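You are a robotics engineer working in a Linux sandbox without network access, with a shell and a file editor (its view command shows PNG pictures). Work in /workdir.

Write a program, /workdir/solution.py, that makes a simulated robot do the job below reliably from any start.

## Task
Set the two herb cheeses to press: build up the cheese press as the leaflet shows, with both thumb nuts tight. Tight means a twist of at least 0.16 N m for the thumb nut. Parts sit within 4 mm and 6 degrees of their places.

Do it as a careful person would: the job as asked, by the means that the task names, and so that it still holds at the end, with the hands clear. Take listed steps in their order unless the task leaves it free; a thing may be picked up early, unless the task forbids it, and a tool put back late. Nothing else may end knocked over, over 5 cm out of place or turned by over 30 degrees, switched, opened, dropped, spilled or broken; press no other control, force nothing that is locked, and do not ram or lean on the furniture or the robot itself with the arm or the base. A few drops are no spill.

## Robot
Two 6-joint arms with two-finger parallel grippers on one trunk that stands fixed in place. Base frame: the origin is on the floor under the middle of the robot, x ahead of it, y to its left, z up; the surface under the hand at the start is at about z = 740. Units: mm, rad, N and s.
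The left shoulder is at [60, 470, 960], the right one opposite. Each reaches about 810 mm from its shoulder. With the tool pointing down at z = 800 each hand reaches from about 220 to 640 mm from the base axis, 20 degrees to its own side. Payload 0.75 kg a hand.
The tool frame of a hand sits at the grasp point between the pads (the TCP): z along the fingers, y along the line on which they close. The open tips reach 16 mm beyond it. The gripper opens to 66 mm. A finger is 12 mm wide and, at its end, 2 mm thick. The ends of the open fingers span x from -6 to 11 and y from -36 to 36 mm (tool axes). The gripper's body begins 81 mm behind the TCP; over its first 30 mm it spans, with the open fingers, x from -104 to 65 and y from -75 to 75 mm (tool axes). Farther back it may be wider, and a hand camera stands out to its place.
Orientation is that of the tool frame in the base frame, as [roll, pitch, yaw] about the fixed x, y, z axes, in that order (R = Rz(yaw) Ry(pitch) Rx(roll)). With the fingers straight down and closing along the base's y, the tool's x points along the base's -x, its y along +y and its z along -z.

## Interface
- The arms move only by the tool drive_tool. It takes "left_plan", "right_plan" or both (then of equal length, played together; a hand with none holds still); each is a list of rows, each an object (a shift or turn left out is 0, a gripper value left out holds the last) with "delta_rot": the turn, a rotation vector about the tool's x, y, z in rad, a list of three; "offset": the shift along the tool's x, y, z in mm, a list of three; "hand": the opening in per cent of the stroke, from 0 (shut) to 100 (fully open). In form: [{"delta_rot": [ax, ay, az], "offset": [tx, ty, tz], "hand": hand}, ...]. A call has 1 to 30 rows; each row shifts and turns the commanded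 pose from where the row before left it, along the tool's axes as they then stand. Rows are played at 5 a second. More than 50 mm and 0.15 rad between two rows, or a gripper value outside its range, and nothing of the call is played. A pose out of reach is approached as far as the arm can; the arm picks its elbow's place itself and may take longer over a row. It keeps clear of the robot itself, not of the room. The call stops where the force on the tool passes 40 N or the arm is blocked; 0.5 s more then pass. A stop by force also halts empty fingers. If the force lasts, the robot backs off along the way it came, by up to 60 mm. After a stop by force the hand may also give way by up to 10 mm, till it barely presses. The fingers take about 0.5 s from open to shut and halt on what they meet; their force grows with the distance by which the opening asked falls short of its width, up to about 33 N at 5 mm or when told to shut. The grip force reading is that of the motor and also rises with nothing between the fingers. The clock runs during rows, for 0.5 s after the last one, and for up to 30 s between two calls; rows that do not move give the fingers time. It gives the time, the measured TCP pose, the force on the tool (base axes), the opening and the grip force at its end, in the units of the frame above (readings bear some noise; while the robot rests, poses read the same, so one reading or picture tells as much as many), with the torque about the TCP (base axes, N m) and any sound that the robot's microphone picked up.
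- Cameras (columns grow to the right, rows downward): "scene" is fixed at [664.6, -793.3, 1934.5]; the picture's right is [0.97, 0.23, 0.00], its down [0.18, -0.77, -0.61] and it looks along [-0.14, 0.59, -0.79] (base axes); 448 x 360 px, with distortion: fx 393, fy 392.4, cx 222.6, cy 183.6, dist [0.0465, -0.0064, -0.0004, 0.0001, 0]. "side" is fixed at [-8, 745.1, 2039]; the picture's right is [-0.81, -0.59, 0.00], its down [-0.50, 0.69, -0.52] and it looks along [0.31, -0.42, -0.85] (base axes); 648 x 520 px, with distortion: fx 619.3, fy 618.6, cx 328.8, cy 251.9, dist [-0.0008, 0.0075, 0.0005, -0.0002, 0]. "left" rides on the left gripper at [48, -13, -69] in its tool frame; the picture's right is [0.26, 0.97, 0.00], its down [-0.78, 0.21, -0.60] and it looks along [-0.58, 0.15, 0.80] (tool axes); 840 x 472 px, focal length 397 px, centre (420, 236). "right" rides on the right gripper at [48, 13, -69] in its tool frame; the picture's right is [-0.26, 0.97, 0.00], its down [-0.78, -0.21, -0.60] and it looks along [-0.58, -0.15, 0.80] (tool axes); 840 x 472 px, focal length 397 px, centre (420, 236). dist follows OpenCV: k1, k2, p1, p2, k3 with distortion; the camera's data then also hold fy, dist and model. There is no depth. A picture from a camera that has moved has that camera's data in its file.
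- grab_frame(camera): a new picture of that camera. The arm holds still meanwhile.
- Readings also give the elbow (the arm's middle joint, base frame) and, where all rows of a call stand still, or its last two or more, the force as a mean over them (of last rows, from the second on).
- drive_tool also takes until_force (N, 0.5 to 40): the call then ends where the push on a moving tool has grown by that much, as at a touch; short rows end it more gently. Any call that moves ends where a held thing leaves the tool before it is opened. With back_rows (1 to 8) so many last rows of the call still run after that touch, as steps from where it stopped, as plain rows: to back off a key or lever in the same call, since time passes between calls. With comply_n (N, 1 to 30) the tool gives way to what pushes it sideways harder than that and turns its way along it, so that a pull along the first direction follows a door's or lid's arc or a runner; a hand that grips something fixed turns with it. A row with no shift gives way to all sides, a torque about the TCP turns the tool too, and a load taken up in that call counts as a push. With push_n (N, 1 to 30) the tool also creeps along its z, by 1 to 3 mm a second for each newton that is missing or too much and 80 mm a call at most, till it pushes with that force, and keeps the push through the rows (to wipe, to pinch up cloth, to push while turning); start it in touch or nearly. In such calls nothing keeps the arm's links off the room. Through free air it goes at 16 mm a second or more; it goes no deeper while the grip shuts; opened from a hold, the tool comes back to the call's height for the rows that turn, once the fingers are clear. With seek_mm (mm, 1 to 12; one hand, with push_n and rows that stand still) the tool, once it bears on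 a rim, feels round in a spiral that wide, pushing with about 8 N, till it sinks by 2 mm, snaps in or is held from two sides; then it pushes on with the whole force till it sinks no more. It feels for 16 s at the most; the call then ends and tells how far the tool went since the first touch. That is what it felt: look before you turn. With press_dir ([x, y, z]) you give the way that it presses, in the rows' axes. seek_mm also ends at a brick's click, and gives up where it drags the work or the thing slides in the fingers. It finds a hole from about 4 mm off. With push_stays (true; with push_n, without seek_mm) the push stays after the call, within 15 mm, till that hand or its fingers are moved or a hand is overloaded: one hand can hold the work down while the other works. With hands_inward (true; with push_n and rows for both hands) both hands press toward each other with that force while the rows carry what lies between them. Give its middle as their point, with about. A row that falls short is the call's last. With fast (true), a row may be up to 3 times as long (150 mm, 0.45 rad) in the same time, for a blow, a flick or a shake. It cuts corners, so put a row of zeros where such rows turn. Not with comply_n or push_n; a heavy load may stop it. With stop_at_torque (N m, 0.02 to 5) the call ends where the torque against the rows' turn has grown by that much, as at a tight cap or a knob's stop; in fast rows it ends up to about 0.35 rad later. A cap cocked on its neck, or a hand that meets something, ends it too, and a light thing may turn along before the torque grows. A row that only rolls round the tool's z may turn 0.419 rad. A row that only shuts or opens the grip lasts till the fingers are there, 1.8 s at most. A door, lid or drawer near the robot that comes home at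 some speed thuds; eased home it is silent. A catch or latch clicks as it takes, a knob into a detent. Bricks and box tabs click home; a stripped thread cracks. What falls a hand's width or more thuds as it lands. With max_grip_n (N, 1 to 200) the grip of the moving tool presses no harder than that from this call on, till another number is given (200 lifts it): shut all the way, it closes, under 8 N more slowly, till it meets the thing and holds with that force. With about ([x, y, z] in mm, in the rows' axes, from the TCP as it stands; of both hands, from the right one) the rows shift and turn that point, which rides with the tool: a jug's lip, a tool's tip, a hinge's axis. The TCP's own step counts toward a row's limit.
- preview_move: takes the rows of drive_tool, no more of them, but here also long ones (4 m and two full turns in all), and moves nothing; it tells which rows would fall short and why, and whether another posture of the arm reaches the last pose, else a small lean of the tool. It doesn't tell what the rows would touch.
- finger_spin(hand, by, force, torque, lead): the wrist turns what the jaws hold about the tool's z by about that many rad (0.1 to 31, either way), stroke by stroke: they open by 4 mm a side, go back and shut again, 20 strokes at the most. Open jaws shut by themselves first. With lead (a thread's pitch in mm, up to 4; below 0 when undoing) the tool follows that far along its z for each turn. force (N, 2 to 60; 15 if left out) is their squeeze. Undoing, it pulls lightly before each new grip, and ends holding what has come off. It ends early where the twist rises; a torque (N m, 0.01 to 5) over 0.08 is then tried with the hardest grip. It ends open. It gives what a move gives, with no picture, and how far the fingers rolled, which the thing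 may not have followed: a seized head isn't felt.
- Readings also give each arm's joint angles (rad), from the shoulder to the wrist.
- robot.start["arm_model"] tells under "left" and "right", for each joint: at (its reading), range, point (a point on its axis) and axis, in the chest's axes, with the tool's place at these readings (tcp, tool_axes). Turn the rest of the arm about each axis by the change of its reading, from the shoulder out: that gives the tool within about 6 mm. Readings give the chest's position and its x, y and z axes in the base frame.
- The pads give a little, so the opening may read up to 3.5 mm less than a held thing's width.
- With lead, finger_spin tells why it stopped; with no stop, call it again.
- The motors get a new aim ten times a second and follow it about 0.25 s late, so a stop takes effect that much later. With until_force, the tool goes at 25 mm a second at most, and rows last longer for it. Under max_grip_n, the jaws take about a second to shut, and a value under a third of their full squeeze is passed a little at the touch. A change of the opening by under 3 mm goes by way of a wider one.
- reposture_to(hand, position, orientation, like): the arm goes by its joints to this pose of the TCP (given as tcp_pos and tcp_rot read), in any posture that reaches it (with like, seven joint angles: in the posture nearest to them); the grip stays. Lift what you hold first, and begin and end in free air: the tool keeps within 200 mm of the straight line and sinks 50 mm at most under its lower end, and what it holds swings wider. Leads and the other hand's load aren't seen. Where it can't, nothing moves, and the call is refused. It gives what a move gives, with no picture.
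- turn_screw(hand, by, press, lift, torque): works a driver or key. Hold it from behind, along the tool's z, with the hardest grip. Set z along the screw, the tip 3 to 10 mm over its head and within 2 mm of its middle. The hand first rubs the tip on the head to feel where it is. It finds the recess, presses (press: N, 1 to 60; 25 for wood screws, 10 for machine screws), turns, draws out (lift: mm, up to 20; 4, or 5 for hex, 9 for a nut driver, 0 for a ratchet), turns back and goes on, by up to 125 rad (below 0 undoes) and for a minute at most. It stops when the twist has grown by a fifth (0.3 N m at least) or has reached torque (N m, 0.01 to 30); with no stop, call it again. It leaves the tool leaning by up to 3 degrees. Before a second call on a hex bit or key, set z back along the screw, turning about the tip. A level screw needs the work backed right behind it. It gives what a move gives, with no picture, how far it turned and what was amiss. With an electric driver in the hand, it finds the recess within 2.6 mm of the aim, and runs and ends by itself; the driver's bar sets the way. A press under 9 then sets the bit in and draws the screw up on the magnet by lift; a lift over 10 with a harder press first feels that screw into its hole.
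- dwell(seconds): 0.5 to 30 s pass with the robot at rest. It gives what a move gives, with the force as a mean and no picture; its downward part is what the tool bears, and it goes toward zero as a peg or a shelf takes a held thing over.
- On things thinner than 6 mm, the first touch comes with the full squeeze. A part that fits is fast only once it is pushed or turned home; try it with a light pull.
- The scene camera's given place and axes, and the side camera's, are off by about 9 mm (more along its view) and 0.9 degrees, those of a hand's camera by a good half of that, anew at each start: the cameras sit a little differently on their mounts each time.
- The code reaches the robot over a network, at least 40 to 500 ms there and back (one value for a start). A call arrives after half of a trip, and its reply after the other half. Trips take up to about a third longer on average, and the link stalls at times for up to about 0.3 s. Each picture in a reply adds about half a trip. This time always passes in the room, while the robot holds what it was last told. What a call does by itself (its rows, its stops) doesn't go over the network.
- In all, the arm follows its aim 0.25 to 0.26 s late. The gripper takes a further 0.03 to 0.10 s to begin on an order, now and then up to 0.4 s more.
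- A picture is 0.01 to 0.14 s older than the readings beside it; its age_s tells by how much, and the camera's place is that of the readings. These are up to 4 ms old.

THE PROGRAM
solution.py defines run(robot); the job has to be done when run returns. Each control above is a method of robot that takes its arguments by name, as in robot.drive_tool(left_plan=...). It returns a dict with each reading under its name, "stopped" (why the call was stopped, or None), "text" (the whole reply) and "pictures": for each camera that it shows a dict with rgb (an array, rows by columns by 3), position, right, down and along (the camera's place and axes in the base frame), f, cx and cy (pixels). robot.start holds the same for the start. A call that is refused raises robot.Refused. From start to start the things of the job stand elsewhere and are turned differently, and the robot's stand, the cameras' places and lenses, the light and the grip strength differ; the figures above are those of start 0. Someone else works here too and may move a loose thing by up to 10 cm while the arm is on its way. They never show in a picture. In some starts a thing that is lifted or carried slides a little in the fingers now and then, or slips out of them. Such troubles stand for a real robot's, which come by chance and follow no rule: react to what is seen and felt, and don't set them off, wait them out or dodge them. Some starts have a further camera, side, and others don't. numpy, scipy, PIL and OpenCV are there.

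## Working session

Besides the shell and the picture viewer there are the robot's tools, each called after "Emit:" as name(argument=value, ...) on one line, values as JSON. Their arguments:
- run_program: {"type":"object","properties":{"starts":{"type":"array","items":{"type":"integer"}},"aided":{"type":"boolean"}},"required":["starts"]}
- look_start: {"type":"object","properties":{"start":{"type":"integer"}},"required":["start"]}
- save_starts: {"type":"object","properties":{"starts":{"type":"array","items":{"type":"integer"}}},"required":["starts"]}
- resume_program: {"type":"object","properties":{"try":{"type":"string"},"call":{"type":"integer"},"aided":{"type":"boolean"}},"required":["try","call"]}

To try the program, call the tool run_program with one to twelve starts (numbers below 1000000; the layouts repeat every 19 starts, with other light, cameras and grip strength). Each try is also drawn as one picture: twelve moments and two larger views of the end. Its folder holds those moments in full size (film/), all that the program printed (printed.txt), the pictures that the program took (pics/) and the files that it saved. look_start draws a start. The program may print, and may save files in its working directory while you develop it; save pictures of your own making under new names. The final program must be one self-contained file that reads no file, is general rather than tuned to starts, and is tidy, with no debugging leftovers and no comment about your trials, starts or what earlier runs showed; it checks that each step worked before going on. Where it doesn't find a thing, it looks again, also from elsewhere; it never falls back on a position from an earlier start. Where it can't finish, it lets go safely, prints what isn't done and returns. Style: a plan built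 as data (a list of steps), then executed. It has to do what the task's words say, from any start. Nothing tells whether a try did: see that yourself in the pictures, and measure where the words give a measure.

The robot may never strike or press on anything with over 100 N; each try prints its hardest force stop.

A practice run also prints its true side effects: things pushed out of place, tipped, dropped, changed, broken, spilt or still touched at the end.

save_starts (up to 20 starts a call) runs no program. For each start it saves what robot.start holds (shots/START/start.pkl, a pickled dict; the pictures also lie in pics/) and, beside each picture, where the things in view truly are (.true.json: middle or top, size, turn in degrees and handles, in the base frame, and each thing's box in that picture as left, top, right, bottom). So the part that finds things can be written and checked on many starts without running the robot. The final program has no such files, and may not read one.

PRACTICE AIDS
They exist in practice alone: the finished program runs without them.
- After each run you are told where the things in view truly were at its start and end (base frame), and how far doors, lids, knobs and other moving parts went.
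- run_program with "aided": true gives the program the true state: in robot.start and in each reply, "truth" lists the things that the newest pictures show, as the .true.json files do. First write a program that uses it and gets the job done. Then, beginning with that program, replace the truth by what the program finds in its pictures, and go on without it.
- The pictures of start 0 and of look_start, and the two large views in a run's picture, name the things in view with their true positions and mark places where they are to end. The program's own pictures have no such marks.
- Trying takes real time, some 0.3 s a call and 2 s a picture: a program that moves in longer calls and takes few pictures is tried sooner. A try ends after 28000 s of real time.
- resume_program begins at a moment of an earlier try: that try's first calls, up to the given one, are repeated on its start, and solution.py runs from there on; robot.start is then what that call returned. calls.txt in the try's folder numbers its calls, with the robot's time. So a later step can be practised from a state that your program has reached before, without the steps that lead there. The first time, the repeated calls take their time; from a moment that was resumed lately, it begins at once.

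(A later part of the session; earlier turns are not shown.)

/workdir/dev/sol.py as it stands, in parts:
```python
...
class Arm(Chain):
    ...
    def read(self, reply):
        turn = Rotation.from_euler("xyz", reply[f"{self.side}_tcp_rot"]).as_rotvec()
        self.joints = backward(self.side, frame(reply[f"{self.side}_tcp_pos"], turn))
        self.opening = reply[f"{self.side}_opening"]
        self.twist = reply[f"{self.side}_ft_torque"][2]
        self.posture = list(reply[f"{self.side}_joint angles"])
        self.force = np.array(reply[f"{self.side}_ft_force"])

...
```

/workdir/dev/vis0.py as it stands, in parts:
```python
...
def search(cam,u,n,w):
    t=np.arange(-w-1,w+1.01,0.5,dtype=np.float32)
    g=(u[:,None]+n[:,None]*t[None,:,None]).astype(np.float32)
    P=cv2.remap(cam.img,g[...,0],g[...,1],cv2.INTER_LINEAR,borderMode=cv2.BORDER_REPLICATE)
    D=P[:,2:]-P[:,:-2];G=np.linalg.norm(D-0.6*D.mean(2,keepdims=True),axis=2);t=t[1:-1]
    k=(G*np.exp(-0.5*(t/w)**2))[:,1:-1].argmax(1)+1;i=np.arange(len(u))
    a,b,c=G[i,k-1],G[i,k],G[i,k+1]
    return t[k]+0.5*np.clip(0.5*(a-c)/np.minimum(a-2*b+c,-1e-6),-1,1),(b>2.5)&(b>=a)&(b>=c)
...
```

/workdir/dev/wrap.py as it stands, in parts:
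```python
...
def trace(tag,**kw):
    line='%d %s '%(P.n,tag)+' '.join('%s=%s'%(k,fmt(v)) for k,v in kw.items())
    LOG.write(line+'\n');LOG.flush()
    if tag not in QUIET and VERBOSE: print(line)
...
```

```bash
cd /workdir/dev; cat src/g_job.py | head -520
```

```text
# ---------------------------------------------------------------------------- the job

# Views of the table from an arm: its swing towards the middle, the tool's distance from the shoulder
# and its height, and the hand's turn and tilt in degrees.
VIEWS = [(-8, 290, 1080, 0, -15), (14, 290, 1080, 0, -15), (36, 290, 1080, 0, -15), (58, 330, 1080, 0, -15),
         (40, 400, 1010, 0, 15), (20, 450, 1020, 75, 0), (35, 430, 1020, -85, 10), (5, 400, 1010, 0, 15)]
PARKED = (-10, 260, 1040, 0, 0)
SEARCH_GRID = corners((320, 510, 700), range(-600, 601, 200), (TABLE,))

# How far a part may be from where it is thought to be, as shifts and turns.
YIELDED = np.array([0.1, 0.1, 0.1, 0.4 * DEG, 0.2 * DEG, 0.3 * DEG])  # for each degree of the hand's slant
JOSTLED = np.array([0.6, 0.6, 0, 0, 0, 0.3 * DEG])

TIPS = corners((3,), (-30, 30), (16,))
PITCH, NUT_START, NUT_HOME, NUT_GAPE = 1.25, 178.0, 171.0, 50
TIGHT = 0.16 + 0.07  # N m beyond the free-running twist: what is asked, and a margin for the reading
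CENTRED = 1.8  # how far a mould may be from its place, given that its cheese has play in it
ATTEMPTS, REPEATS = 12, 5  # tries at a step in all, and with the same setback
DETOUR = 5.0  # the cost of setting a part down on its way

# A part goes on the one under it, at a place in the base's frame. It begins to engage at `entry` above
# the pose in which it is let go, lined up to within `slack`, and then slides down by `drop`.
Fitting = namedtuple("Fitting", "kind name under place entry slack drop")


def view_pose(arm, swing, distance, height, turn, tilt):
    inward = 1 if arm.side == "right" else -1
    spot = SHOULDERS[arm.side] * (1, 1, 0) + apply(spin(inward * swing * DEG), (distance, 0, height))
    return frame(spot) @ pointing(inward * (swing + turn) * DEG, tilt * DEG)


def engaged(thing, seat, leeway):
    """Whether a held part is far enough into its seat to be let go."""
    error = inv(turned_like(thing.kind, seat, thing.pose())) @ thing.pose()
    turn = max(8 * DEG, leeway / thing.prisms[0].radius)
    return norm(error[:2, 3]) < 3.5 and error[2, 3] < leeway and norm(turn_of(error)) < turn


def in_place(thing, seat):
    """Whether a part is seen in its seat; of a cheese in its mould, little shows and little is in doubt."""
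    return gap_to(thing, seat) < (9 if thing.prisms is SUNK_CHEESE else 4.5)


class Job:
    def __init__(self, robot):
        self.arms = [Arm(robot, side) for side in SHOULDERS]
        self.world, self.clutter = World(self.arms), Clutter()
        self.parts, self.last_seen, self.tried = {}, {}, []

    # ------------------------------------------------------------------------ moving and looking

    def terrain(self, *without, besides=()):
        if not self.parts:
            return Terrain([], np.full(MAP_SHAPE, ROD_TOP, np.float32))
        things = [thing for thing in self.world.things if thing not in without and thing.parent not in self.arms]
        return Terrain([*things, *besides], self.clutter.heights())

    def held_by(self, arm):
        return next((thing for thing in self.world.things if thing.parent is arm), None)

    def travel(self, arm, goal, opening=None):
        """Move one arm to a pose, with the other one out of the way."""
        for other in self.arms:
            if other is not arm and not other.parked:
                self.park(other)
        self.move(arm, goal, opening)

    def move(self, arm, goal, opening=None):
        thing = self.held_by(arm)
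        load = np.zeros((0, 3)) if thing is None else apply(
            thing.local, np.vstack([skin(prism.vertices, 12) for prism in thing.prisms]))
        arm.parked = False
        if arm.adrift:
            arm.follow([within_reach(arm, rise(50) @ arm.pose())])
            arm.anchor()
        arm.follow(route(arm, goal, self.terrain(), load), opening)
        arm.learn_sag()

    def park(self, arm):
        self.move(arm, view_pose(arm, *PARKED))
        arm.parked = True

    def look(self, arm, widest=12, looseness=0):
        picture = arm.picture()
        picture.mask_fingers(arm.mount)
        before_look(self, arm, picture, widest)  #dbg
        if looseness:
            self.world.follow_slide(arm, picture, self.held_by(arm), looseness)
        self.world.observe(arm, picture, widest)
        self.clutter.add(self.world, arm.camera(), picture)
        show(self, arm, picture)  #dbg
        return arm, picture

    def inspect(self, spot, distance, count, last=None, slope=0.0):
        """Look at a spot from several sides, other than that from which an arm has looked last."""
        views = []
        for arm, pose in itertools.islice(vantages(self.arms, spot, distance, self.terrain(), last, slope), count):
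            self.travel(arm, pose, 66)
            views.append(self.look(arm))
        return views

    def survey(self):
        """Look over the table with both hands, calibrate the arms and find the parts."""
        self.parts.clear()
        self.world.forget()
        views = []
        for arm in self.arms:
            for view in VIEWS:
                self.travel(arm, view_pose(arm, *view), 66)
                views.append((arm, arm.picture()))
            pictures = [picture for _, picture in views[-len(VIEWS):]]
            arm.mount = find_mount(pictures, MOUNTS[arm.side])
            for picture in pictures:
                picture.mask_fingers(arm.mount)
        postures = [arm.joints for arm in self.arms]
        align_roughly(views)
        for arm, picture in reversed(views):
            self.world.observe(arm, picture)
        self.world.covariance *= 9
        for arm, picture in views:
            self.world.observe(arm, picture)
            self.clutter.add(self.world, arm.camera(), picture)
            show(self, arm, picture)  #dbg
        for arm, joints in zip(self.arms, postures):
            arm.joints = joints
        if not self.world.loose("base"):
            raise Setback("the press's base was not found")
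        base = self.parts["base"] = self.world.loose("base")[0]
        base.pinned = True
        self.inspect(base.pose()[:3, 3] + 40 * UP, 320, 3)
        self.world.take_stock()
        return True

    def press_seen(self):
        """Whether the last picture agrees with where the press is thought to stand."""
        sighting = pooled([part.sighting for part in self.parts.values()])
        return sighting.share < 0.15 or sighting.sharp > 0.33

    def find_press(self):
        """Look at the press from above, and enter it anew if it has been moved."""
        base = self.parts["base"]
        for arm, pose in itertools.islice(vantages(self.arms, base.pose()[:3, 3], 430, self.terrain()), 5):
            self.travel(arm, pose, 66)
            self.world.doubt(base, 4 * JOSTLED)
            _, picture = self.look(arm, 26)
            if base.seen() and self.press_seen():
                return
            unexplained = self.world.unexplained(arm.camera(), picture, [])
            for _, found, kind in self.world.discover(arm.camera(), *unexplained):
                if kind == "base":
                    for other in self.world.things[:]:
                        if other.parent is None and not other.pinned and base.prisms[0].distance(
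                                apply(inv(found), other.pose()[:3, 3])) < 5:
                            self.world.drop(other)
                    self.world.put(base, turned_like(kind, found, base.pose()), ON_TABLE)
                    self.world.fit(arm, picture, 26)
        raise Setback("the press was not found again")

    def examine(self, kind, spot, hints):
        """Look at a spot from several sides for a missing part, which may lie any way up."""
        standing = frame(spot * (1, 1, 0)) @ at_rest(kind)
        return self.world.locate(kind, self.inspect(spot, 320, 3, slope=30 * DEG), [*hints, standing])

    def leads(self, kind, hints):
        """Spots worth examining for a missing part: first the obvious ones, then what shows from above."""
        likely = self.last_seen.get(kind, self.parts["base"].middle())
        yield from [thing.middle() for thing in self.world.loose(kind) if not thing.sure]
        yield from [self.last_seen.pop(kind)] if kind in self.last_seen else []
        yield from [hint[:3, 3] for hint in hints]
        for spot in sorted(SEARCH_GRID, key=lambda spot: norm(spot - likely)):
            for _, picture in self.inspect(spot, 340, 1):
                guesses = self.world.guesses(kind, picture)
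                yield from [apply(pose, KINDS[kind].prisms[0].middle) for score, pose in guesses if score > 0.72]

    def gather(self, kind, hints=()):
        """The parts of a kind that are still to be fitted; look about till all are accounted for."""
        wanted = KINDS[kind].count - sum(part.kind == kind for part in self.parts.values())
        leads, examined = self.leads(kind, hints), []
        while len(things := [thing for thing in self.world.loose(kind) if thing.sure]) < wanted:
            spot = next(leads, None)
            if spot is None:
                raise Setback(f"a {kind} is nowhere to be seen")
            if all(norm((spot - other)[:2]) > 45 for other in examined):
                examined.append(spot)
                found = self.examine(kind, spot, hints)
                if found and norm((found.middle() - spot)[:2]) > 70:
                    found = self.examine(kind, found.middle(), hints)
                trace("examined", spot=spot, found=found and found.middle(), axis=found and found.pose()[:3, 2])  #dbg
                if found:
                    found.sure, found.evidence = True, 2.0
                    self.world.put(found, found.pose(), 2 * SEATED, pivot=found.middle())
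        return things

    def lose(self, thing):
        """Strike a part off, and note where to look for it."""
        self.last_seen[thing.kind] = np.r_[thing.middle()[:2], TABLE + 10]
        if thing in self.world.things:
            self.world.drop(thing)

    # ------------------------------------------------------------------------ picking and placing

    def relay(self, thing, starts, ends, goal, terrain):
        """The cost of the easiest way to the goal by way of a place on the table, and its first transfer.
        A part that is laid on its side there may yet be stood up on another place."""
        if not (starts and ends):
            return np.inf, None
        kind, relays = thing.kind, []
        standing = dict.fromkeys(ways_for(self.arms, kind), Hold(2 * DETOUR, np.eye(4), SQUARE))
        for place in free_places(kind, tipped(thing.pose()), terrain, self.clutter, goal[:3, 3]):
            onward = {**standing, **ends} if tipped(place) else ends
            first = transfer_between(starts, holds(starts, kind, place, PICK_HOVER, terrain), place)
            second = first and transfer_between(holds(onward, kind, place, PICK_HOVER, terrain), onward, goal)
            if second:
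                relays.append((first.cost + second.cost + DETOUR, first))
            if len(relays) == 8:
                break
        return min(relays, key=lambda relay: relay[0], default=(np.inf, None))

    def pick_ups(self, thing, ways, terrain):
        """The holds on a loose part, with a surcharge on ways like those that have not worked."""
        starts = holds(ways, thing.kind, thing.pose(), PICK_HOVER, terrain, SLANTS.get(thing.kind, ())) or holds(
            [way for way in ways if way.grip.lying], thing.kind, thing.pose(), PICK_HOVER, terrain, SWIVELS)
        return {way: hold._replace(cost=hold.cost + 2 * sum(
            way.arm is other.arm and abs(way.tilt - other.tilt) < 15 * DEG for other in self.tried) ** 1.5)
            for way, hold in starts.items()}

    def plan(self, things, goal, hover):
        """How to take one of these parts, which one, and whether it goes straight to the goal.
        A part that lies on the press is in the way, and so comes first."""
        base, kind, plans = self.parts["base"], things[0].kind, []
        things = [thing for thing in things if base.distance_from_footprint(thing) < 15] or things
        ways = ways_for(self.arms, kind, any(tipped(thing.pose()) for thing in things))
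        ends = holds(ways, kind, goal, hover, self.terrain(things[0]))
        for thing in things:
            terrain = self.terrain(thing)
            starts = self.pick_ups(thing, ways, terrain)
            self.dbg = ends, starts  #dbg
            exact = {way: hold for way, hold in starts.items() if not hold.slant[0] and way.grip.cost < 10}
            transfer = transfer_between(exact, ends, goal)
            plans.append((transfer.cost if transfer else np.inf, transfer, thing, True))
            if min(plan[0] for plan in plans) > 3 * DETOUR:
                plans.append((*self.relay(thing, starts, ends, goal, terrain), thing, False))
        cost, *plan = min(plans, key=lambda plan: plan[0])
        if cost == np.inf:
            self.lose(things[0])
            raise Setback(f"no arm can bring the {kind} to its place")
        return plan

    def confirm(self, arm, thing):
        """Look whether a loose part is still where it was."""
        before = thing.pose()
        self.world.doubt(thing, (2, 2, 0, 0, 0, 1 * DEG))
        self.look(arm, 26)
        trace("hover", sighting=thing.sighting, moved=(thing.pose() - before)[:3, 3])  #dbg
        if not (thing in self.world.things and thing.seen()):
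            self.lose(thing)
            raise Setback(f"the {thing.kind} is not where it was")
        if norm((thing.pose() - before)[:3, 3]) > 10:
            thing.sure = False
            raise Setback(f"the {thing.kind} has been moved")

    def grasp(self, thing, transfer):
        """Come down around a loose part, looking at it on the way, and shut the fingers on it."""
        arm, grip, planned = transfer.arm, transfer.grip, thing.pose()
        tips = TIPS * (1, grip.width / 60, 1)
        top = apply(planned, thing.vertices())[:, 2].max()
        gate = top - apply(planned @ transfer.approach, tips)[:, 2].min() + 6

        def target():
            return turned_like(thing.kind, thing.pose(), planned) @ transfer.approach

        hover = min(PICK_HOVER, gate + 44 - transfer.tilt / (2 * DEG))  # a hand that tilts forward looks past the part
        self.tried.append(transfer)
        self.travel(arm, rise(hover) @ target(), 66)
        arm.anchor()
        self.confirm(arm, thing)
        arm.open_to(roomy_gape(grip.width, target(), self.terrain(thing)))
        arm.lower(rise(gate + 4) @ target(), tips, 0, 2)
        self.confirm(arm, thing)
        short = arm.lower(target(), tips, gate, 1, 1.5 if transfer.slant[0] else 0)
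        trace("down", short=short)  #dbg
        if short < 3:
            arm.shut(12 if thing.kind == "cheese" else 200)
            trace("shut", opening=arm.opening)  #dbg
            if arm.grips(grip.width):
                aside = apply(inv(arm.pose()) @ target(), FINGERTIP)[1]
                held = frame(-aside * arm.pose()[:3, 1]) @ target() @ inv(transfer.grasp)
                self.world.put(thing, held, IN_FINGERS * 0.3 + YIELDED * norm(transfer.slant), arm, FINGERTIP)
                arm.transfer = transfer
                return
        arm.open_to(gape(grip.width))
        arm.lift(40)
        self.lose(thing)
        raise Setback(f"the fingers missed the {thing.kind}")

    def take(self, thing, transfer):
        self.grasp(thing, transfer)
        transfer.arm.lift(25)

    def check_hold(self, arm, thing, looseness):
        """Look at the part in the fingers, which may have slid."""
        if not arm.grips(arm.transfer.grip.width):
            raise Setback(f"the {thing.kind} has left the fingers")
        self.look(arm, 36, looseness)
        trace("held", sighting=thing.sighting, at=thing.local[:3, 3], axis=thing.local[:3, 2],  #dbg
              press=pooled([part.sighting for part in self.parts.values()]))  #dbg

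    def stance(self, arm, thing, pose, hover, model):
        """The easiest pose of the tool that gives the held part this pose, preferably like the model; or None."""
        tools = pose @ symmetries(thing.kind, pose) @ inv(thing.local)
        cost, number = easiest(arm, tools, hover, gape(arm.transfer.grip.width), self.terrain(),
                               3 * norm((tools - model)[:, :3, :3], axis=(1, 2)))
        return tools[number] if cost < np.inf else None

    def jostle(self, part):
        """Allow for a part of the press, and those under it, having been pushed about within their play."""
        self.world.doubt(part, JOSTLED * (2.5 if part.kind == "grid" else 1))
        if part.parent and part.parent.parent:
            self.jostle(part.parent)

    def seat(self, fitting):
        """The pose of a fitted part, by what is known now of the one under it."""
        support = self.parts[fitting.under]
        return turned_like(support.kind, support.pose(), self.parts["base"].pose()) @ frame(fitting.place - support.place)

    def bring(self, arm, thing, fitting, model):
        """Lower the held part into its seat. The tool keeps the heading of the model pose."""
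        entry, slack, beyond = fitting.entry, fitting.slack, 0 if fitting.drop else 3

        def seat():
            return self.seat(fitting) @ rise(fitting.drop)

        def tool_pose():
            return turned_like(thing.kind, seat(), model @ thing.local) @ inv(thing.local)

        def turned():
            return norm(turn_of(inv(model) @ tool_pose())) > 8 * DEG

        for leeway in np.clip(entry / 2, 1.8, (6, 9, 12, 12)):
            if turned() and (model := self.stance(arm, thing, seat(), entry + 35, model)) is None:
                raise Setback(f"the {thing.kind} has turned too far in the fingers")
            self.travel(arm, rise(entry + 35) @ tool_pose())
            self.check_hold(arm, thing, 1)
            if turned():
                continue
            if not self.press_seen():
                raise Setback("the press is not where it was")
            if thing.sighting.share > 0.2 and thing.sighting.sharp < 0.3:
                raise Setback(f"the {thing.kind} is not held as planned")
            probes = apply(thing.local, thing.prisms[0].rim[::8] * 0.85)
            arm.lower(rise(entry + 9) @ tool_pose(), probes, 0, 2)
            self.check_hold(arm, thing, 0.3)
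            short = arm.lower(tool_pose(), probes, entry + 5, slack, beyond, feel=True)
            self.jostle(self.parts[fitting.under])
            self.check_hold(arm, thing, 0.4)
            for _ in range(2):
                if leeway < short < entry - 6 and not turned():
                    arm.lift(6)
                    short = arm.lower(tool_pose(), probes, short + 3, slack, beyond, feel=True)
                    self.check_hold(arm, thing, 0.4)
            trace("placed", short=short, error=(inv(seat()) @ thing.pose())[:3, 3], tilt=tilt_of(thing.pose()) / DEG)  #dbg
            if engaged(thing, seat(), leeway):
                return arm.relax()
            arm.lift(15)
            self.world.doubt(self.parts["base"], 3 * JOSTLED)
        raise Setback(f"the {thing.kind} does not go into its place")

    def let_go(self, arm, thing, rest, parent):
        """Open the fingers and draw back; the part is taken to come to rest in the given pose."""
        arm.open_to(roomy_gape(arm.transfer.grip.width, arm.pose(), self.terrain()))
        self.world.put(thing, rest, SEATED, parent)
        arm.lift(30)
        self.move(arm, within_reach(arm, rise(45) @ arm.pose()), 66)

    def set_down(self, arm, thing, tool):
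        """Lower the held part on to the table, where it would rest if the tool had this pose."""
        self.travel(arm, rise(35) @ tool)
        self.check_hold(arm, thing, 1)
        level = self.stance(arm, thing, tool @ inv(arm.transfer.grasp), 35, tool)
        if level is not None:
            tool = level
        tool = rise(-height_of(thing.kind, tool @ thing.local)) @ tool
        self.travel(arm, rise(25) @ tool)
        arm.lower(tool, TIPS, 10, 3, 3)
        trace("set", level=level is not None)  #dbg
        arm.relax()
        self.let_go(arm, thing, settled(thing.kind, thing.pose()), None)
        self.world.doubt(thing, SHIFTED / 3)
        self.look(arm, 26)

    def appraise(self, thing, views, start):
        """How well a part suits some pictures, starting from the state before they were taken in."""
        state = self.world.snapshot()
        self.world.restore(start)
        self.world.review(views, thing)
        self.world.restore(state)
        return thing.sighting

    def check_seat(self, arm, thing, fitting):
        """Look at a fitted part from several sides. It counts as seated unless it is not there, or
        is clearly seen outside of its place."""
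        start, spot, seat = self.world.snapshot(), thing.middle(), functools.partial(self.seat, fitting)
        views = [self.look(arm), *self.inspect(spot, 260, 1, arm)]
        sighting = self.appraise(thing, views, start)
        trace("seat", sighting=sighting, error=(inv(seat()) @ thing.pose())[:3, 3], home=(inv(self.parts["base"].pose()) @ thing.pose())[:3, 3])  #dbg
        if sighting.sharp > 0.64 and in_place(thing, seat()):
            return
        views += self.inspect(spot, 260, 2, views[-1][0], 30 * DEG)
        sighting, state = self.appraise(thing, views, start), self.world.snapshot()
        self.world.drop(thing)
        rival = self.world.locate(thing.kind, views, [seat(), seat() @ rise(fitting.entry)])
        self.world.restore(state)
        trace("doubt", hoped=sighting, rival=rival and rival.sighting, error=rival and (inv(seat()) @ rival.pose())[:3, 3])  #dbg
        if rival and norm(rival.middle() - spot) < 80 and (
                rival.sighting.sharp > sighting.sharp + 0.1 and rival.sighting.tally > sighting.tally):
            sighting = rival.sighting
            self.world.put(thing, rival.pose(), SEATED, thing.parent)
        if sighting.share > 0.2 and (sighting.coloured < 0.5 or sighting.sharp < 0.25):
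            self.lose(thing)
            raise Setback(f"the {thing.kind} did not stay in the press")
        if sighting.sharp > 0.5 and not in_place(thing, seat()):
            self.world.put(thing, thing.pose(), SEATED)
            raise Setback(f"the {thing.kind} sits askew")

    def release(self, arm, thing, fitting):
        """Let go of a part in its seat. First bring it over its place on the base, since the plays of
        stacked parts add up."""
        base, support = self.parts["base"], self.parts[fitting.under]
        if support is not base:
            centred = turned_like(thing.kind, base.pose() @ frame(fitting.place + fitting.drop * UP), thing.pose())
            arm.slide(centred @ inv(thing.local), thing.local[:3, 3])
        near = inv(self.seat(fitting)) @ thing.pose()
        self.let_go(arm, thing, self.seat(fitting) @ frame(near[:3, 3] * (1, 1, 0), UP * bearing(near[:2, 0])), support)
        self.jostle(support)
        self.check_seat(arm, thing, fitting)

    def fit(self, fitting):
        """Put a part on the one under it, and tell whether it is there yet."""
        things, support = self.gather(fitting.kind, [self.seat(fitting)]), self.parts[fitting.under]
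        thing = next((thing for thing in things if in_place(thing, self.seat(fitting))), None)
        if thing:
            self.world.put(thing, thing.pose(), SEATED, support)
        else:
            transfer, thing, direct = self.plan(things, self.seat(fitting) @ rise(fitting.drop), fitting.entry + 35)
            trace("plan", arm=transfer.arm.side, cost=transfer.cost, direct=direct, tilt=transfer.tilt / DEG,  #dbg
                  slant=transfer.slant, at=thing.pose()[:3, 3], lie=tilt_of(thing.pose()) / DEG, grip=transfer.grip)  #dbg
            arm, tool = transfer.arm, transfer.goal @ transfer.grasp
            self.take(thing, transfer)
            if not direct:
                self.set_down(arm, thing, tool)
                return False
            self.world.doubt(support, JOSTLED)
            self.bring(arm, thing, fitting, tool)
            self.release(arm, thing, fitting)
        self.parts[fitting.name], thing.place = thing, fitting.place
        return True

    def off_centre(self, fitting):
        """How far a fitted part and the one under it are from their places on the base, on average."""
        spots = [(inv(self.parts["base"].pose()) @ self.parts[name].pose())[:2, 3] for name in (fitting.name, fitting.under)]
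        return norm(np.mean(spots, 0) - fitting.place[:2])

    def centre(self, *followers):
        """Shift a mould that stands off its place on the base by its follower; tell whether none is left."""
        if not all(fitting.name in self.parts or self.fit(fitting) for fitting in followers):
            return False
        for fitting in followers:
            self.jostle(self.parts[fitting.name])
        self.inspect(self.parts["base"].pose()[:3, 3] + 80 * UP, 260, 2, slope=15 * DEG)
        fitting = max(followers, key=self.off_centre)
        trace("centre", off=tuple(self.off_centre(fitting) for fitting in followers))  #dbg
        if self.off_centre(fitting) < CENTRED or len(self.tried) > 3:
            return True
        follower = self.parts[fitting.name]
        starts = self.pick_ups(follower, ways_for(self.arms, follower.kind), self.terrain(follower))
        if transfer := transfer_between(starts, starts, follower.pose()):
            self.world.put(self.parts.pop(fitting.name), follower.pose(), SEATED)
            self.grasp(follower, transfer)
            self.release(transfer.arm, follower, fitting)
            self.parts[fitting.name] = follower
        return not transfer

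    def make_room(self):
        """Move a part that the finished press would hem in to a freer place; tell whether none is left."""
        press = Thing("base")
        press.prisms, press.local = FINISHED_PRESS, self.parts["base"].pose()
        for thing in [thing for kind in ("spring", "washer", "nut") for thing in self.gather(kind)]:
            ways, later = ways_for(self.arms, thing.kind), self.terrain(thing, besides=[press])
            if not any(hold.cost < 18 for hold in holds(ways, thing.kind, thing.pose(), PICK_HOVER, later).values()):
                goal, starts = press.pose() @ rise(ROD_TOP), self.pick_ups(thing, ways, self.terrain(thing))
                cost, transfer = self.relay(thing, starts, holds(ways, thing.kind, goal, 0, later), goal, later)
                if cost < 30:
                    self.take(thing, transfer)
                    self.set_down(transfer.arm, thing, transfer.goal @ transfer.grasp)
                    return False
        return True

    # ------------------------------------------------------------------------ screwing

    def straddle(self, arm, nut, grasps):
        """Look at a nut and lower the open fingers around it, midway in the stroke; return the stroke's poses."""
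        self.travel(arm, within_reach(arm, rise(45) @ frame(nut.pose()[:3, 3]) @ grasps[len(grasps) // 2]), 66)
        arm.anchor()
        self.world.doubt(self.parts["base"], JOSTLED)
        self.world.doubt(nut, (0, 0, 1.5, 0, 0, 10 * DEG))
        self.look(arm, 18)
        trace("nut", sighting=nut.sighting, at=nut.local[:3, 3])  #dbg
        if nut.sighting.coloured < 0.5:
            self.parts = {name: part for name, part in self.parts.items() if part is not nut}
            self.lose(nut)
            raise Setback("the nut is not seen on its rod")
        tools = frame(nut.pose()[:3, 3]) @ grasps
        arm.open_to(NUT_GAPE)
        if arm.lower(tools[len(tools) // 2], TIPS * (1, 0.5, 1), 18, 1.5) > 3:
            raise Setback("the fingers do not get around the nut")
        arm.learn_droop()
        return tools
```

```bash
cd /workdir/dev; sed -n 520,700p src/g_job.py; cat src/f_arm.py
```

```text
    def grip_nut(self, arm):
        arm.shut(200)
        if not arm.grips(GRIPS["nut"][0].width):
            raise Setback("the fingers missed the nut")

    def run_down(self, arm, nut, tools, twists):
        """Screw a nut down by about two turns, and tell whether it has come to a stop.
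        The twists that are read while it runs free are added to the list."""
        level = apply(arm.pose(), PAD)[2] - apply(tools[0], PAD)[2]
        stroke, turned, stopped = rise(level) @ tools[len(tools) // 2:], 0, False
        while True:
            angle = (len(stroke) - 1) * STROKE_STEP
            sink, fresh = PITCH * angle / (2 * np.pi), nut.local[2, 3] > NUT_START - 0.6
            path = np.array([rise(-depth - (3 if fresh else 1.5)) for depth in np.linspace(0, sink, len(stroke))]) @ stroke
            self.grip_nut(arm)
            if fresh and not turned:  # till its thread takes, the nut would be lifted off by a rising hand
                arm.bear_on(path)
            else:
                nearly_home = nut.local[2, 3] - sink < NUT_HOME + 1.8
                stopped = arm.sweep(path, 0.05 if nearly_home else 0.145, stop_at_torque=0.14)
            trace("stroke", stopped=stopped, twist=arm.twist, force=arm.force, off=apply(arm.pose(), PAD) - apply(nut.pose(), KNOB))  #dbg
            if not stopped:
                twists.append(arm.twist)
                nut.local = nut.local @ rise(-sink) @ spin(-angle)
            arm.open_to(NUT_GAPE)
            stroke = tools = rise(-sink) @ tools
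            turned += angle
            if stopped or turned > 9 or not arm.sweep_to(tools[::-1]):
                return stopped

    def tighten(self, fitting):
        """Run a nut down to its washer, then twist it till the wrist's torque shows that it is tight.
        A nut that has come off its rod is fitted again."""
        if fitting.name not in self.parts and not self.fit(fitting):
            return False
        nut, twists, stopped = self.parts[fitting.name], [], False
        on_rod = [part for part in self.parts.values() if norm((part.pose() - nut.pose())[:2, 3]) < 6]
        arm, grasps = longest_stroke(self.arms, frame(nut.pose()[:3, 3]), self.terrain(*on_rod))
        trace("arc", arm=arm.side, n=len(grasps), tilt=180 - tilt_of(grasps[0]) / DEG)  #dbg
        for _ in range(14):
            tools = self.straddle(arm, nut, grasps)
            if not stopped or nut.local[2, 3] > NUT_HOME + 2.5:
                stopped = self.run_down(arm, nut, tools, twists)
            elif arm.sweep_to(tools[len(tools) // 2:max(len(tools) // 2 - 3, 0):-1]):
                enough = np.median([0.1, *twists]) + TIGHT
                self.grip_nut(arm)
                twist, stopped = arm.wring(nut.pose()[:3, 3], enough), False
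                arm.open_to(NUT_GAPE)
                if twist > enough:
                    print(f"The {fitting.name} is tight: {twist - enough + TIGHT:.2f} N m beyond its free run.")
                    return True
        raise Setback(f"the {fitting.name} does not get tight")

    # ------------------------------------------------------------------------ setbacks

    def resting_place(self, arm, thing):
        """A pose of the tool in which the held part rests on a free spot nearby."""
        terrain, choices = self.terrain(), []
        for place in free_places(thing.kind, thing.kind in FALLS, terrain, self.clutter, thing.pose()[:3, 3]):
            tools = place @ symmetries(thing.kind, place) @ arm.transfer.grasp
            cost, number = easiest(arm, tools, PICK_HOVER, gape(arm.transfer.grip.width), terrain)
            if cost < np.inf:
                choices.append((cost + 0.3 * len(choices), tools[number]))
            if len(choices) == 10:
                break
        if not choices:
            raise Setback(f"there is no spot on which to set the {thing.kind} down")
        return min(choices, key=lambda choice: choice[0])[1]

    def free_hands(self):
        """Set a part that is still held down on a free spot, and strike off one that has been lost."""
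        for arm in self.arms:
            thing = self.held_by(arm)
            if thing is None:
                if arm.opening < 36:
                    arm.open_to(round(arm.opening) + 14)
            elif not arm.grips(arm.transfer.grip.width):
                self.lose(thing)
            else:
                self.set_down(arm, thing, self.resting_place(arm, thing))

    def recover(self):
        self.free_hands()
        if self.parts and not self.press_seen():
            self.find_press()

    def clear_away(self):
        self.free_hands()
        for arm in self.arms:
            if not arm.parked:
                self.park(arm)
        return True

    def abandon(self):
        """As a last resort, lower what is held till it meets something, and let go of it there."""
        for arm in self.arms:
            if thing := self.held_by(arm):
                arm.lower(within_reach(arm, rise(-height_of(thing.kind, thing.pose())) @ arm.pose()), TIPS, 10, 3, 3)
                arm.relax()
                self.let_go(arm, thing, thing.pose(), None)
        return self.clear_away()


Step = namedtuple("Step", "title action details")


def fit(name, under, place, entry, slack, drop=0):
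    return Step(f"fit the {name}", Job.fit, [Fitting(name.split()[-1], name, under, np.array(place), entry, slack, drop)])


def on_rod(name, side, height, slack, drop=0):
    return fit(name, "base", (side * ROD_X, 0, height), ROD_TOP - height - drop, slack, drop)


PAIR = (("first", -1), ("second", 1))
FOLLOWERS = [fit(f"{which} follower", f"{which} mould", (side * RING_X, 0, 72), 10, 0.6) for which, side in PAIR]
NUTS = [on_rod(f"{which} nut", side, NUT_START, 0.5) for which, side in PAIR]
PLAN = [
    Step("find the parts", Job.survey, ()),
    fit("tray", "base", (0, 0, 13), 12, 0.8),
    fit("grid", "tray", (0, 0, 17), 18, 0.8),
    *[fit(f"{which} mould", "grid", (side * RING_X, 0, 22), 7, 0.7) for which, side in PAIR],
    *[fit(f"{which} cheese", f"{which} mould", (side * RING_X, 0, 26), 23, 0.8, drop=33) for which, side in PAIR],
    *FOLLOWERS,
    Step("centre the moulds", Job.centre, [step.details[0] for step in FOLLOWERS]),
    Step("make room for the last parts", Job.make_room, ()),
    on_rod("bar", 0, 112, 0.7),
    *[on_rod(f"{which} spring", side, 128, 0.6, drop=2) for which, side in PAIR],
    *[on_rod(f"{which} washer", side, 164, 0.6, drop=2) for which, side in PAIR],
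    *NUTS,
    *[Step(step.title.replace("fit", "tighten"), Job.tighten, step.details) for step in NUTS],
]
ENDINGS = [Step("clear the hands", Job.clear_away, ()), Step("let go on the spot", Job.abandon, ())]


def persevere(job, step):
    """Try a step till it has worked, clearing up after each setback; tell whether it has."""
    setbacks, upset = [], False
    job.tried.clear()
    for _ in range(ATTEMPTS):
        try:
            if upset:
                job.recover()
            upset = False
            if step.action(job, *step.details):
                return True
        except Exception as setback:
            print(f"Setback while trying to {step.title}: {setback}")
            failed(setback)  #dbg
            setbacks.append(str(setback))
            upset = True
            if setbacks.count(setbacks[-1]) == REPEATS:
                break
    return False


def run(robot):
    job, to_do = Job(robot), list(PLAN)
    job, to_do = resume(job, to_do)  #dbg
    while to_do and persevere(job, to_do[0]):
        to_do.pop(0)
        checkpoint(job, to_do)  #dbg
    if not any(persevere(job, step) for step in ENDINGS):
        print("The hands could not be cleared.")
    print("Not done: " + "; ".join(step.title for step in to_do) if to_do else "The cheeses are set to press.")


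# ---------------------------------------------------------------------------- driving an arm

FRICTION = np.array([5, 11, 5.5, 8, 2.5, 5]) / 1000  # how far a turning joint trails its aim
AIM_RANGES = np.array([[-3.0, -1.8, 0.3, -9, -1.8, -9], [3.0, 1.218, 3.1, 9, 2.19, 9]])
TOUCH = 4.0  # N of upward force, beyond that in free air, that tell of a contact


class Arm(Chain):
    """An arm on the robot. `aim` is the commanded posture; the soft joints trail it."""
    PLAY = np.array([1, 0, 0, 0, 0, 1], bool)  # joints that trail by friction alone, without a load

    def __init__(self, robot, side):
        super().__init__(side)
        self.robot, self.parked, self.adrift = robot, False, True
        self.sag = self.free_lag = self.droop = self.drag = np.zeros(6)
        self.transfer = None
        self.read(robot.start)
        self.aim = self.joints_at_look = self.joints

    def read(self, reply):
        turn = Rotation.from_euler("xyz", reply[f"{self.side}_tcp_rot"]).as_rotvec()
        self.joints = backward(self.side, frame(reply[f"{self.side}_tcp_pos"], turn))
        self.opening = reply[f"{self.side}_opening"]
        self.twist = reply[f"{self.side}_ft_torque"][2]
        self.posture = list(reply[f"{self.side}_joint angles"])
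        self.force = np.array(reply[f"{self.side}_ft_force"])

    def send(self, rows, **options):
        """Play rows, and tell whether they ended at the torque that was asked for."""
        for first in range(0, len(rows), 30):
            reply = self.robot.drive_tool(**{f"{self.side}_plan": rows[first:first + 30]}, **options)
            self.read(reply)
            if reply["stopped"] or "out of reach" in reply["text"]:
                self.aim, self.adrift = self.joints, True
                if "torque grew" in str(reply["stopped"]):
                    return True
                raise Setback(f"the {self.side} arm stopped short ({reply['stopped'] or 'out of reach'})")
        return False

    def rows_to(self, aims, pace=40.0, swing=0.145):
        """The rows that take the aim through these postures."""
        rows = []
        for aim in aims:
            aim = np.clip(aim, *AIM_RANGES)
            step = inv(forward(self.side, self.aim)) @ forward(self.side, aim)
            turn = turn_of(step)
            count = 1 + int(max(norm(step[:3, 3]) / pace, norm(turn) / swing))
            rows += [{"offset": (frame(turn=-turn * done / count)[:3, :3] @ step[:3, 3] / count).tolist(),
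                      "delta_rot": (turn / count).tolist()} for done in range(count)]
            self.aim, self.drag = aim, np.clip(self.drag + aim - self.aim, -FRICTION, FRICTION)
        return rows

    def anchor(self):
        """Rows only shift the aim, which drifts and is reset by stops; this sets it outright, in free air."""
        pose = forward(self.side, self.aim)
        self.read(self.robot.reposture_to(hand=self.side, position=pose[:3, 3].tolist(),
                                          orientation=Rotation.from_matrix(pose[:3, :3]).as_euler("xyz").tolist(),
                                          like=self.posture))
        self.adrift, self.drag = False, self.drag * (1, 1, 1, 0, 0, 0)

    def follow(self, poses, opening=None):
        rows = self.rows_to([self.joints_for(pose) + self.sag for pose in poses])
        self.send(rows + ([] if opening is None else [jaws(opening)]))

    def learn_sag(self):
        self.sag = self.sag + np.where(self.PLAY, 0, 0.3 * (self.aim - self.joints - self.sag))

    def open_to(self, opening):
        self.send([jaws(opening), {}])

    def shut(self, force):
        self.send([jaws(0), {}], max_grip_n=force)

    def grips(self, width):
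        return max(width - 4.5, 0.8) < self.opening < width + 4.5

    def nudge(self, motion):
        """A short move of the aim. A joint that is stuck in its play gets the push that frees it."""
        aim = self.joints_for(motion @ self.pose_at(self.aim))
        sense = np.sign(aim - self.aim) * (self.PLAY & (abs(aim - self.aim) > 0.0007))
        self.send(self.rows_to([aim + sense * np.maximum(0, 0.004 - sense * (self.aim - self.joints))], pace=12))

    def steer(self, goal, point, step, band):
        """Go down by a step, and correct what is more than the band off the goal's line. Smaller
        errors are left alone, since every correction sets the joints' friction off anew."""
        pose, axes = self.pose(), spin(self.joints[0])[:3, :3]
        gap, turn = (apply(goal, point) - apply(pose, point)) @ axes, turn_of(goal @ inv(pose)) @ axes
        shift = axes @ (gap * (abs(gap) > band) * (0.8, 1, 0)) - step * UP
        self.nudge(frame(shift) @ about(apply(pose, point), axes @ (0.7 * turn * (abs(turn) > 0.008))))

    def lower(self, goal, probes, gate, slack, beyond=0.0, feel=False):
        """Go straight down to the goal, or beyond it, till something is met; return how far above it
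        the tool ends. At the gate's height, first get the probes (points that ride with the tool)
        within slack of their line. With feel, try to jiggle past what is met."""
        free, lined_up, met = [], False, np.inf
        for _ in range(60):
            gaps = apply(self.pose(), probes) - apply(goal, probes)
            height, astray = gaps[:, 2].mean(), norm(gaps[:, :2], axis=1).max()
            trace("lower", height=height, astray=astray, force=self.force)  #dbg
            if not lined_up:
                free.append(np.clip(self.force[2], -0.3, 2))
                self.free_lag = self.aim - self.joints
                if height < gate + 1.5:
                    lined_up, slack = astray < slack or height < gate - 2.5, slack * 1.1
            if height < 0.6 - beyond:
                break
            if self.force[2] - np.median(free) > TOUCH:
                if not feel or height < 2.5 or height > met - 1.5:
                    break
                met = height
                self.jiggle()
                continue
            if lined_up:
                step = min(np.clip(0.6 * min(height, gate - 4 - height), 3.5, 12), height + beyond + 0.5)
            else:
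                step = np.clip(0.6 * (height - gate), 1.5, 30)
            self.steer(goal, probes.mean(0), step, 0.5 if not lined_up else 1 if height > gate - 9 else 2)
        return height

    def jiggle(self):
        """Bear down lightly and rock the wrist's joints, so that a part slips off an edge that it has caught on."""
        relaxed = self.joints + np.where(self.PLAY, 0, self.free_lag)
        middle = self.joints_for(rise(-3) @ self.pose_at(relaxed))
        rolls, pitches = np.array([(1, 0), (-1, 0), (0, 1), (0, -1), (1, 1), (-1, -1), (1, -1), (-1, 1), (0, 0)]).T
        roll = 0.019 / max(np.sin(middle[4]), 0.5)
        rocks = np.outer(rolls, (0, 0, 0, roll, 0, -roll * np.cos(middle[4]))) + np.outer(pitches, (0, 0, 0, 0, 0.013, 0))
        self.send(self.rows_to(middle + np.repeat(rocks, 2, 0)))
        trace("jiggle", force=self.force)  #dbg

    def relax(self):
        """Take back the push with which the tool bears on something."""
        self.send(self.rows_to([self.joints + np.where(self.PLAY, 0, self.free_lag)]))

    def slide(self, goal, point):
        """Bring a point that rides with the tool on to its line, without going up or down."""
        level = apply(self.pose(), point)[2]
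        for _ in range(13):
            here = apply(self.pose(), point)
            trace("slide", gap=here - apply(goal, point), force=self.force)  #dbg
            if norm((here - apply(goal, point))[:2]) < 0.6:
                return
            self.steer(goal, point, 0.5 * (here[2] - level), 0.3)
        self.relax()

    def lift(self, height):
        """Go straight up after going down, allowing for the joints' friction to reverse."""
        was, lag = self.pose(), np.where(self.PLAY, 0, self.free_lag)
        wanted = [self.joints_for(within_reach(self, rise(part) @ was, 2)) for part in np.linspace(0, height, 5)[1:]]
        lag = lag + 2 * FRICTION * (0, 1, 1, 0, 1, 0) * np.tanh((wanted[1] - self.joints) / 0.008)
        self.send(self.rows_to([joints + lag for joints in wanted]))
        trace("lift", moved=(self.pose() - was)[:3, 3] @ spin(self.joints[0])[:3, :3], flip=1e3 * (self.aim - self.joints - self.free_lag), way=1e3 * (wanted[1] - self.joints_for(was)))  #dbg

    def learn_droop(self):
        """Note the joints' lag without their drag, the part of it that is due to friction."""
        self.droop = np.where(self.PLAY, 0, self.aim - self.joints - self.drag)

    def sweep(self, poses, swing=0.145, **options):
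        """Follow a smooth path closely, leading each joint by its friction."""
        wanted = np.array([self.joints_for(pose) for pose in poses])
        leads = FRICTION * np.tanh(np.diff(wanted, axis=0) / 0.004)
        return self.send(self.rows_to(wanted[1:] + self.droop + leads, swing=swing), **options)

    def bear_on(self, poses):
        """Follow a path by short steps while pressing down further, and the harder if the pads begin to rise."""
        level, press = apply(self.pose(), PAD)[2], 3
        for step in zip(poses, poses[1:]):
            self.sweep(rise(-press) @ np.array(step))
            trace("bear", press=float(press), risen=apply(self.pose(), PAD)[2] - level, force=self.force)  #dbg
            press = min(press + 2 * max(apply(self.pose(), PAD)[2] - level, 0), 10)

    def sweep_to(self, poses):
        """Follow a path with open fingers; tell whether the pads have come to within a few millimetres of its end."""
        self.sweep(poses)
        for _ in range(4):
            if norm(apply(self.pose(), PAD) - apply(poses[-1], PAD)) < 2.8:
                return True
            lack = 0.7 * (self.joints_for(poses[-1]) - self.joints)
            self.droop = self.droop + 0.7 * lack
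            self.send(self.rows_to([self.aim + lack]))
        return False

    def wring(self, centre, enough):
        """Turn clockwise by small steps till the twist reads enough or the pads slip off; return the reading."""
        start = apply(self.pose(), PAD)
        for _ in range(14):
            self.nudge(about(centre, -2 * DEG * UP))
            trace("wring", twist=self.twist, slid=apply(self.pose(), PAD) - start)  #dbg
            if self.twist > enough or norm(apply(self.pose(), PAD) - start) > 4:
                break
        return self.twist

    def picture(self):
        picture = Picture(self.robot.grab_frame(camera=self.side)["pictures"][self.side]["rgb"],
                          self.joints, self.opening, self.tint)
        if self.tint is None:
            self.tint = picture.tint
        return picture


def jaws(opening):
    """A row that only sets the gripper."""
    return {"hand": float(np.clip(opening / 0.66, 0, 100))}
```

```bash
cd /workdir/runs; ls | tail -50; grep -h " held " 048_start130/trace.txt | head -5
```

```text
038_start75
039_start100
039_start101
039_start102
039_start103
039_start104
039_start105
039_start106
039_start107
039_start108
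039_start109
039_start110
039_start111
040_start101
040_start106
040_start107
040_start110
040_start111
040_start112
040_start113
040_start114
040_start115
040_start116
041_start101
042_start101
043_start120
043_start121
043_start122
043_start123
043_start124
043_start125
043_start126
043_start127
043_start128
043_start129
044_start128
045_start128
046_start128
047_start120
048_start130
048_start131
048_start132
048_start133
048_start134
048_start135
048_start136
048_start137
048_start138
048_start139
049_start132
72 held sighting=(0.10 0.87 1.00 1.00 17.75) at=[0.46 43.84 21.28] axis=[0.01 -0.01 -1.00] press=(0.15 0.87 1.00 0.87 14.60)
109 held sighting=(0.15 0.58 1.00 1.00 13.50) at=[1.94 -43.70 27.27] axis=[-0.00 0.01 -1.00] press=(0.09 1.00 1.00 1.00 11.40)
114 held sighting=(0.15 0.58 1.00 1.00 13.50) at=[1.96 -43.79 27.43] axis=[-0.00 0.01 -1.00] press=(0.08 1.00 1.00 1.00 9.60)
123 held sighting=(0.15 0.57 1.00 1.00 12.90) at=[2.07 -43.94 26.85] axis=[-0.01 0.02 -1.00] press=(0.06 1.00 1.00 1.00 7.80)
197 held sighting=(0.22 0.95 1.00 1.00 20.80) at=[-6.19 0.01 29.13] axis=[0.51 0.00 -0.86] press=(0.04 1.00 0.56 0.56 1.40)
```

```bash
cd /workdir/runs; python - <<'E'
import re,glob
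n=0
for f in sorted(glob.glob('04[038]_*/trace.txt'))+sorted(glob.glob('03[0-8]_*/trace.txt')):
    L=open(f).read().splitlines()
    for i,l in enumerate(L):
        m=re.search(r'^(\d+) held .*press=\(([^)]*)\)',l)
        if m:
            v=list(map(float,m.group(2).split()))
            if len(v)<5: continue
            n+=1
            if v[1]<=0.33 and v[4]<-4:
                nxt=[x for x in L[i+1:i+200] if re.search(r' (placed|set|FAILED|Setback)',x)][:1]
                print(f[:-10],m.group(1),v,nxt)
print(n)
E
```

```text
040_start110 145 [0.14, 0.1, 0.0, 0.0, -44.75] ['154 placed short=-0.96 error=[-1.95 2.04 1.28] tilt=0.64']
040_start111 269 [0.39, 0.15, 0.97, 0.42, -14.15] ['279 set level=True']
043_start126 905 [0.17, 0.0, 0.46, 0.46, -19.95] ['905 placed short=-2.25 error=[-1.91 -0.77 -2.84] tilt=1.03']
048_start130 873 [0.06, 0.0, 0.5, 0.14, -12.6] ['891 placed short=49.73 error=[3.60 1.89 49.88] tilt=0.18']
048_start130 880 [0.14, 0.17, 0.57, 0.14, -13.75] ['891 placed short=49.73 error=[3.60 1.89 49.88] tilt=0.18']
048_start130 891 [0.15, 0.18, 0.59, 0.18, -13.6] ['891 placed short=49.73 error=[3.60 1.89 49.88] tilt=0.18']
048_start130 894 [0.04, 0.22, 0.0, 0.0, -10.6] ['916 placed short=50.71 error=[6.13 0.19 50.70] tilt=1.14']
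048_start130 901 [0.09, 0.11, 0.61, 0.22, -12.35] ['916 placed short=50.71 error=[6.13 0.19 50.70] tilt=1.14']
048_start130 916 [0.09, 0.05, 0.61, 0.17, -13.5] ['916 placed short=50.71 error=[6.13 0.19 50.70] tilt=1.14']
048_start130 927 [0.11, 0.13, 0.6, 0.2, -13.45] ['979 placed short=1.48 error=[-3.43 12.38 1.63] tilt=1.05']
048_start130 952 [0.2, 0.16, 0.61, 0.13, -14.35] ['979 placed short=1.48 error=[-3.43 12.38 1.63] tilt=1.05']
048_start130 979 [0.24, 0.33, 0.65, 0.12, -11.3] ['979 placed short=1.48 error=[-3.43 12.38 1.63] tilt=1.05']
048_start130 989 [0.12, 0.19, 0.45, 0.1, -14.9] ['1029 placed short=1.55 error=[-3.24 7.32 1.56] tilt=1.17']
048_start130 1010 [0.2, 0.11, 0.55, 0.09, -17.1] ['1029 placed short=1.55 error=[-3.24 7.32 1.56] tilt=1.17']
048_start130 1029 [0.22, 0.15, 0.51, 0.0, -25.95] ['1029 placed short=1.55 error=[-3.24 7.32 1.56] tilt=1.17']
048_start130 1032 [0.66, 0.26, 0.58, 0.48, -69.9] ['1042 set level=True']
1641
```

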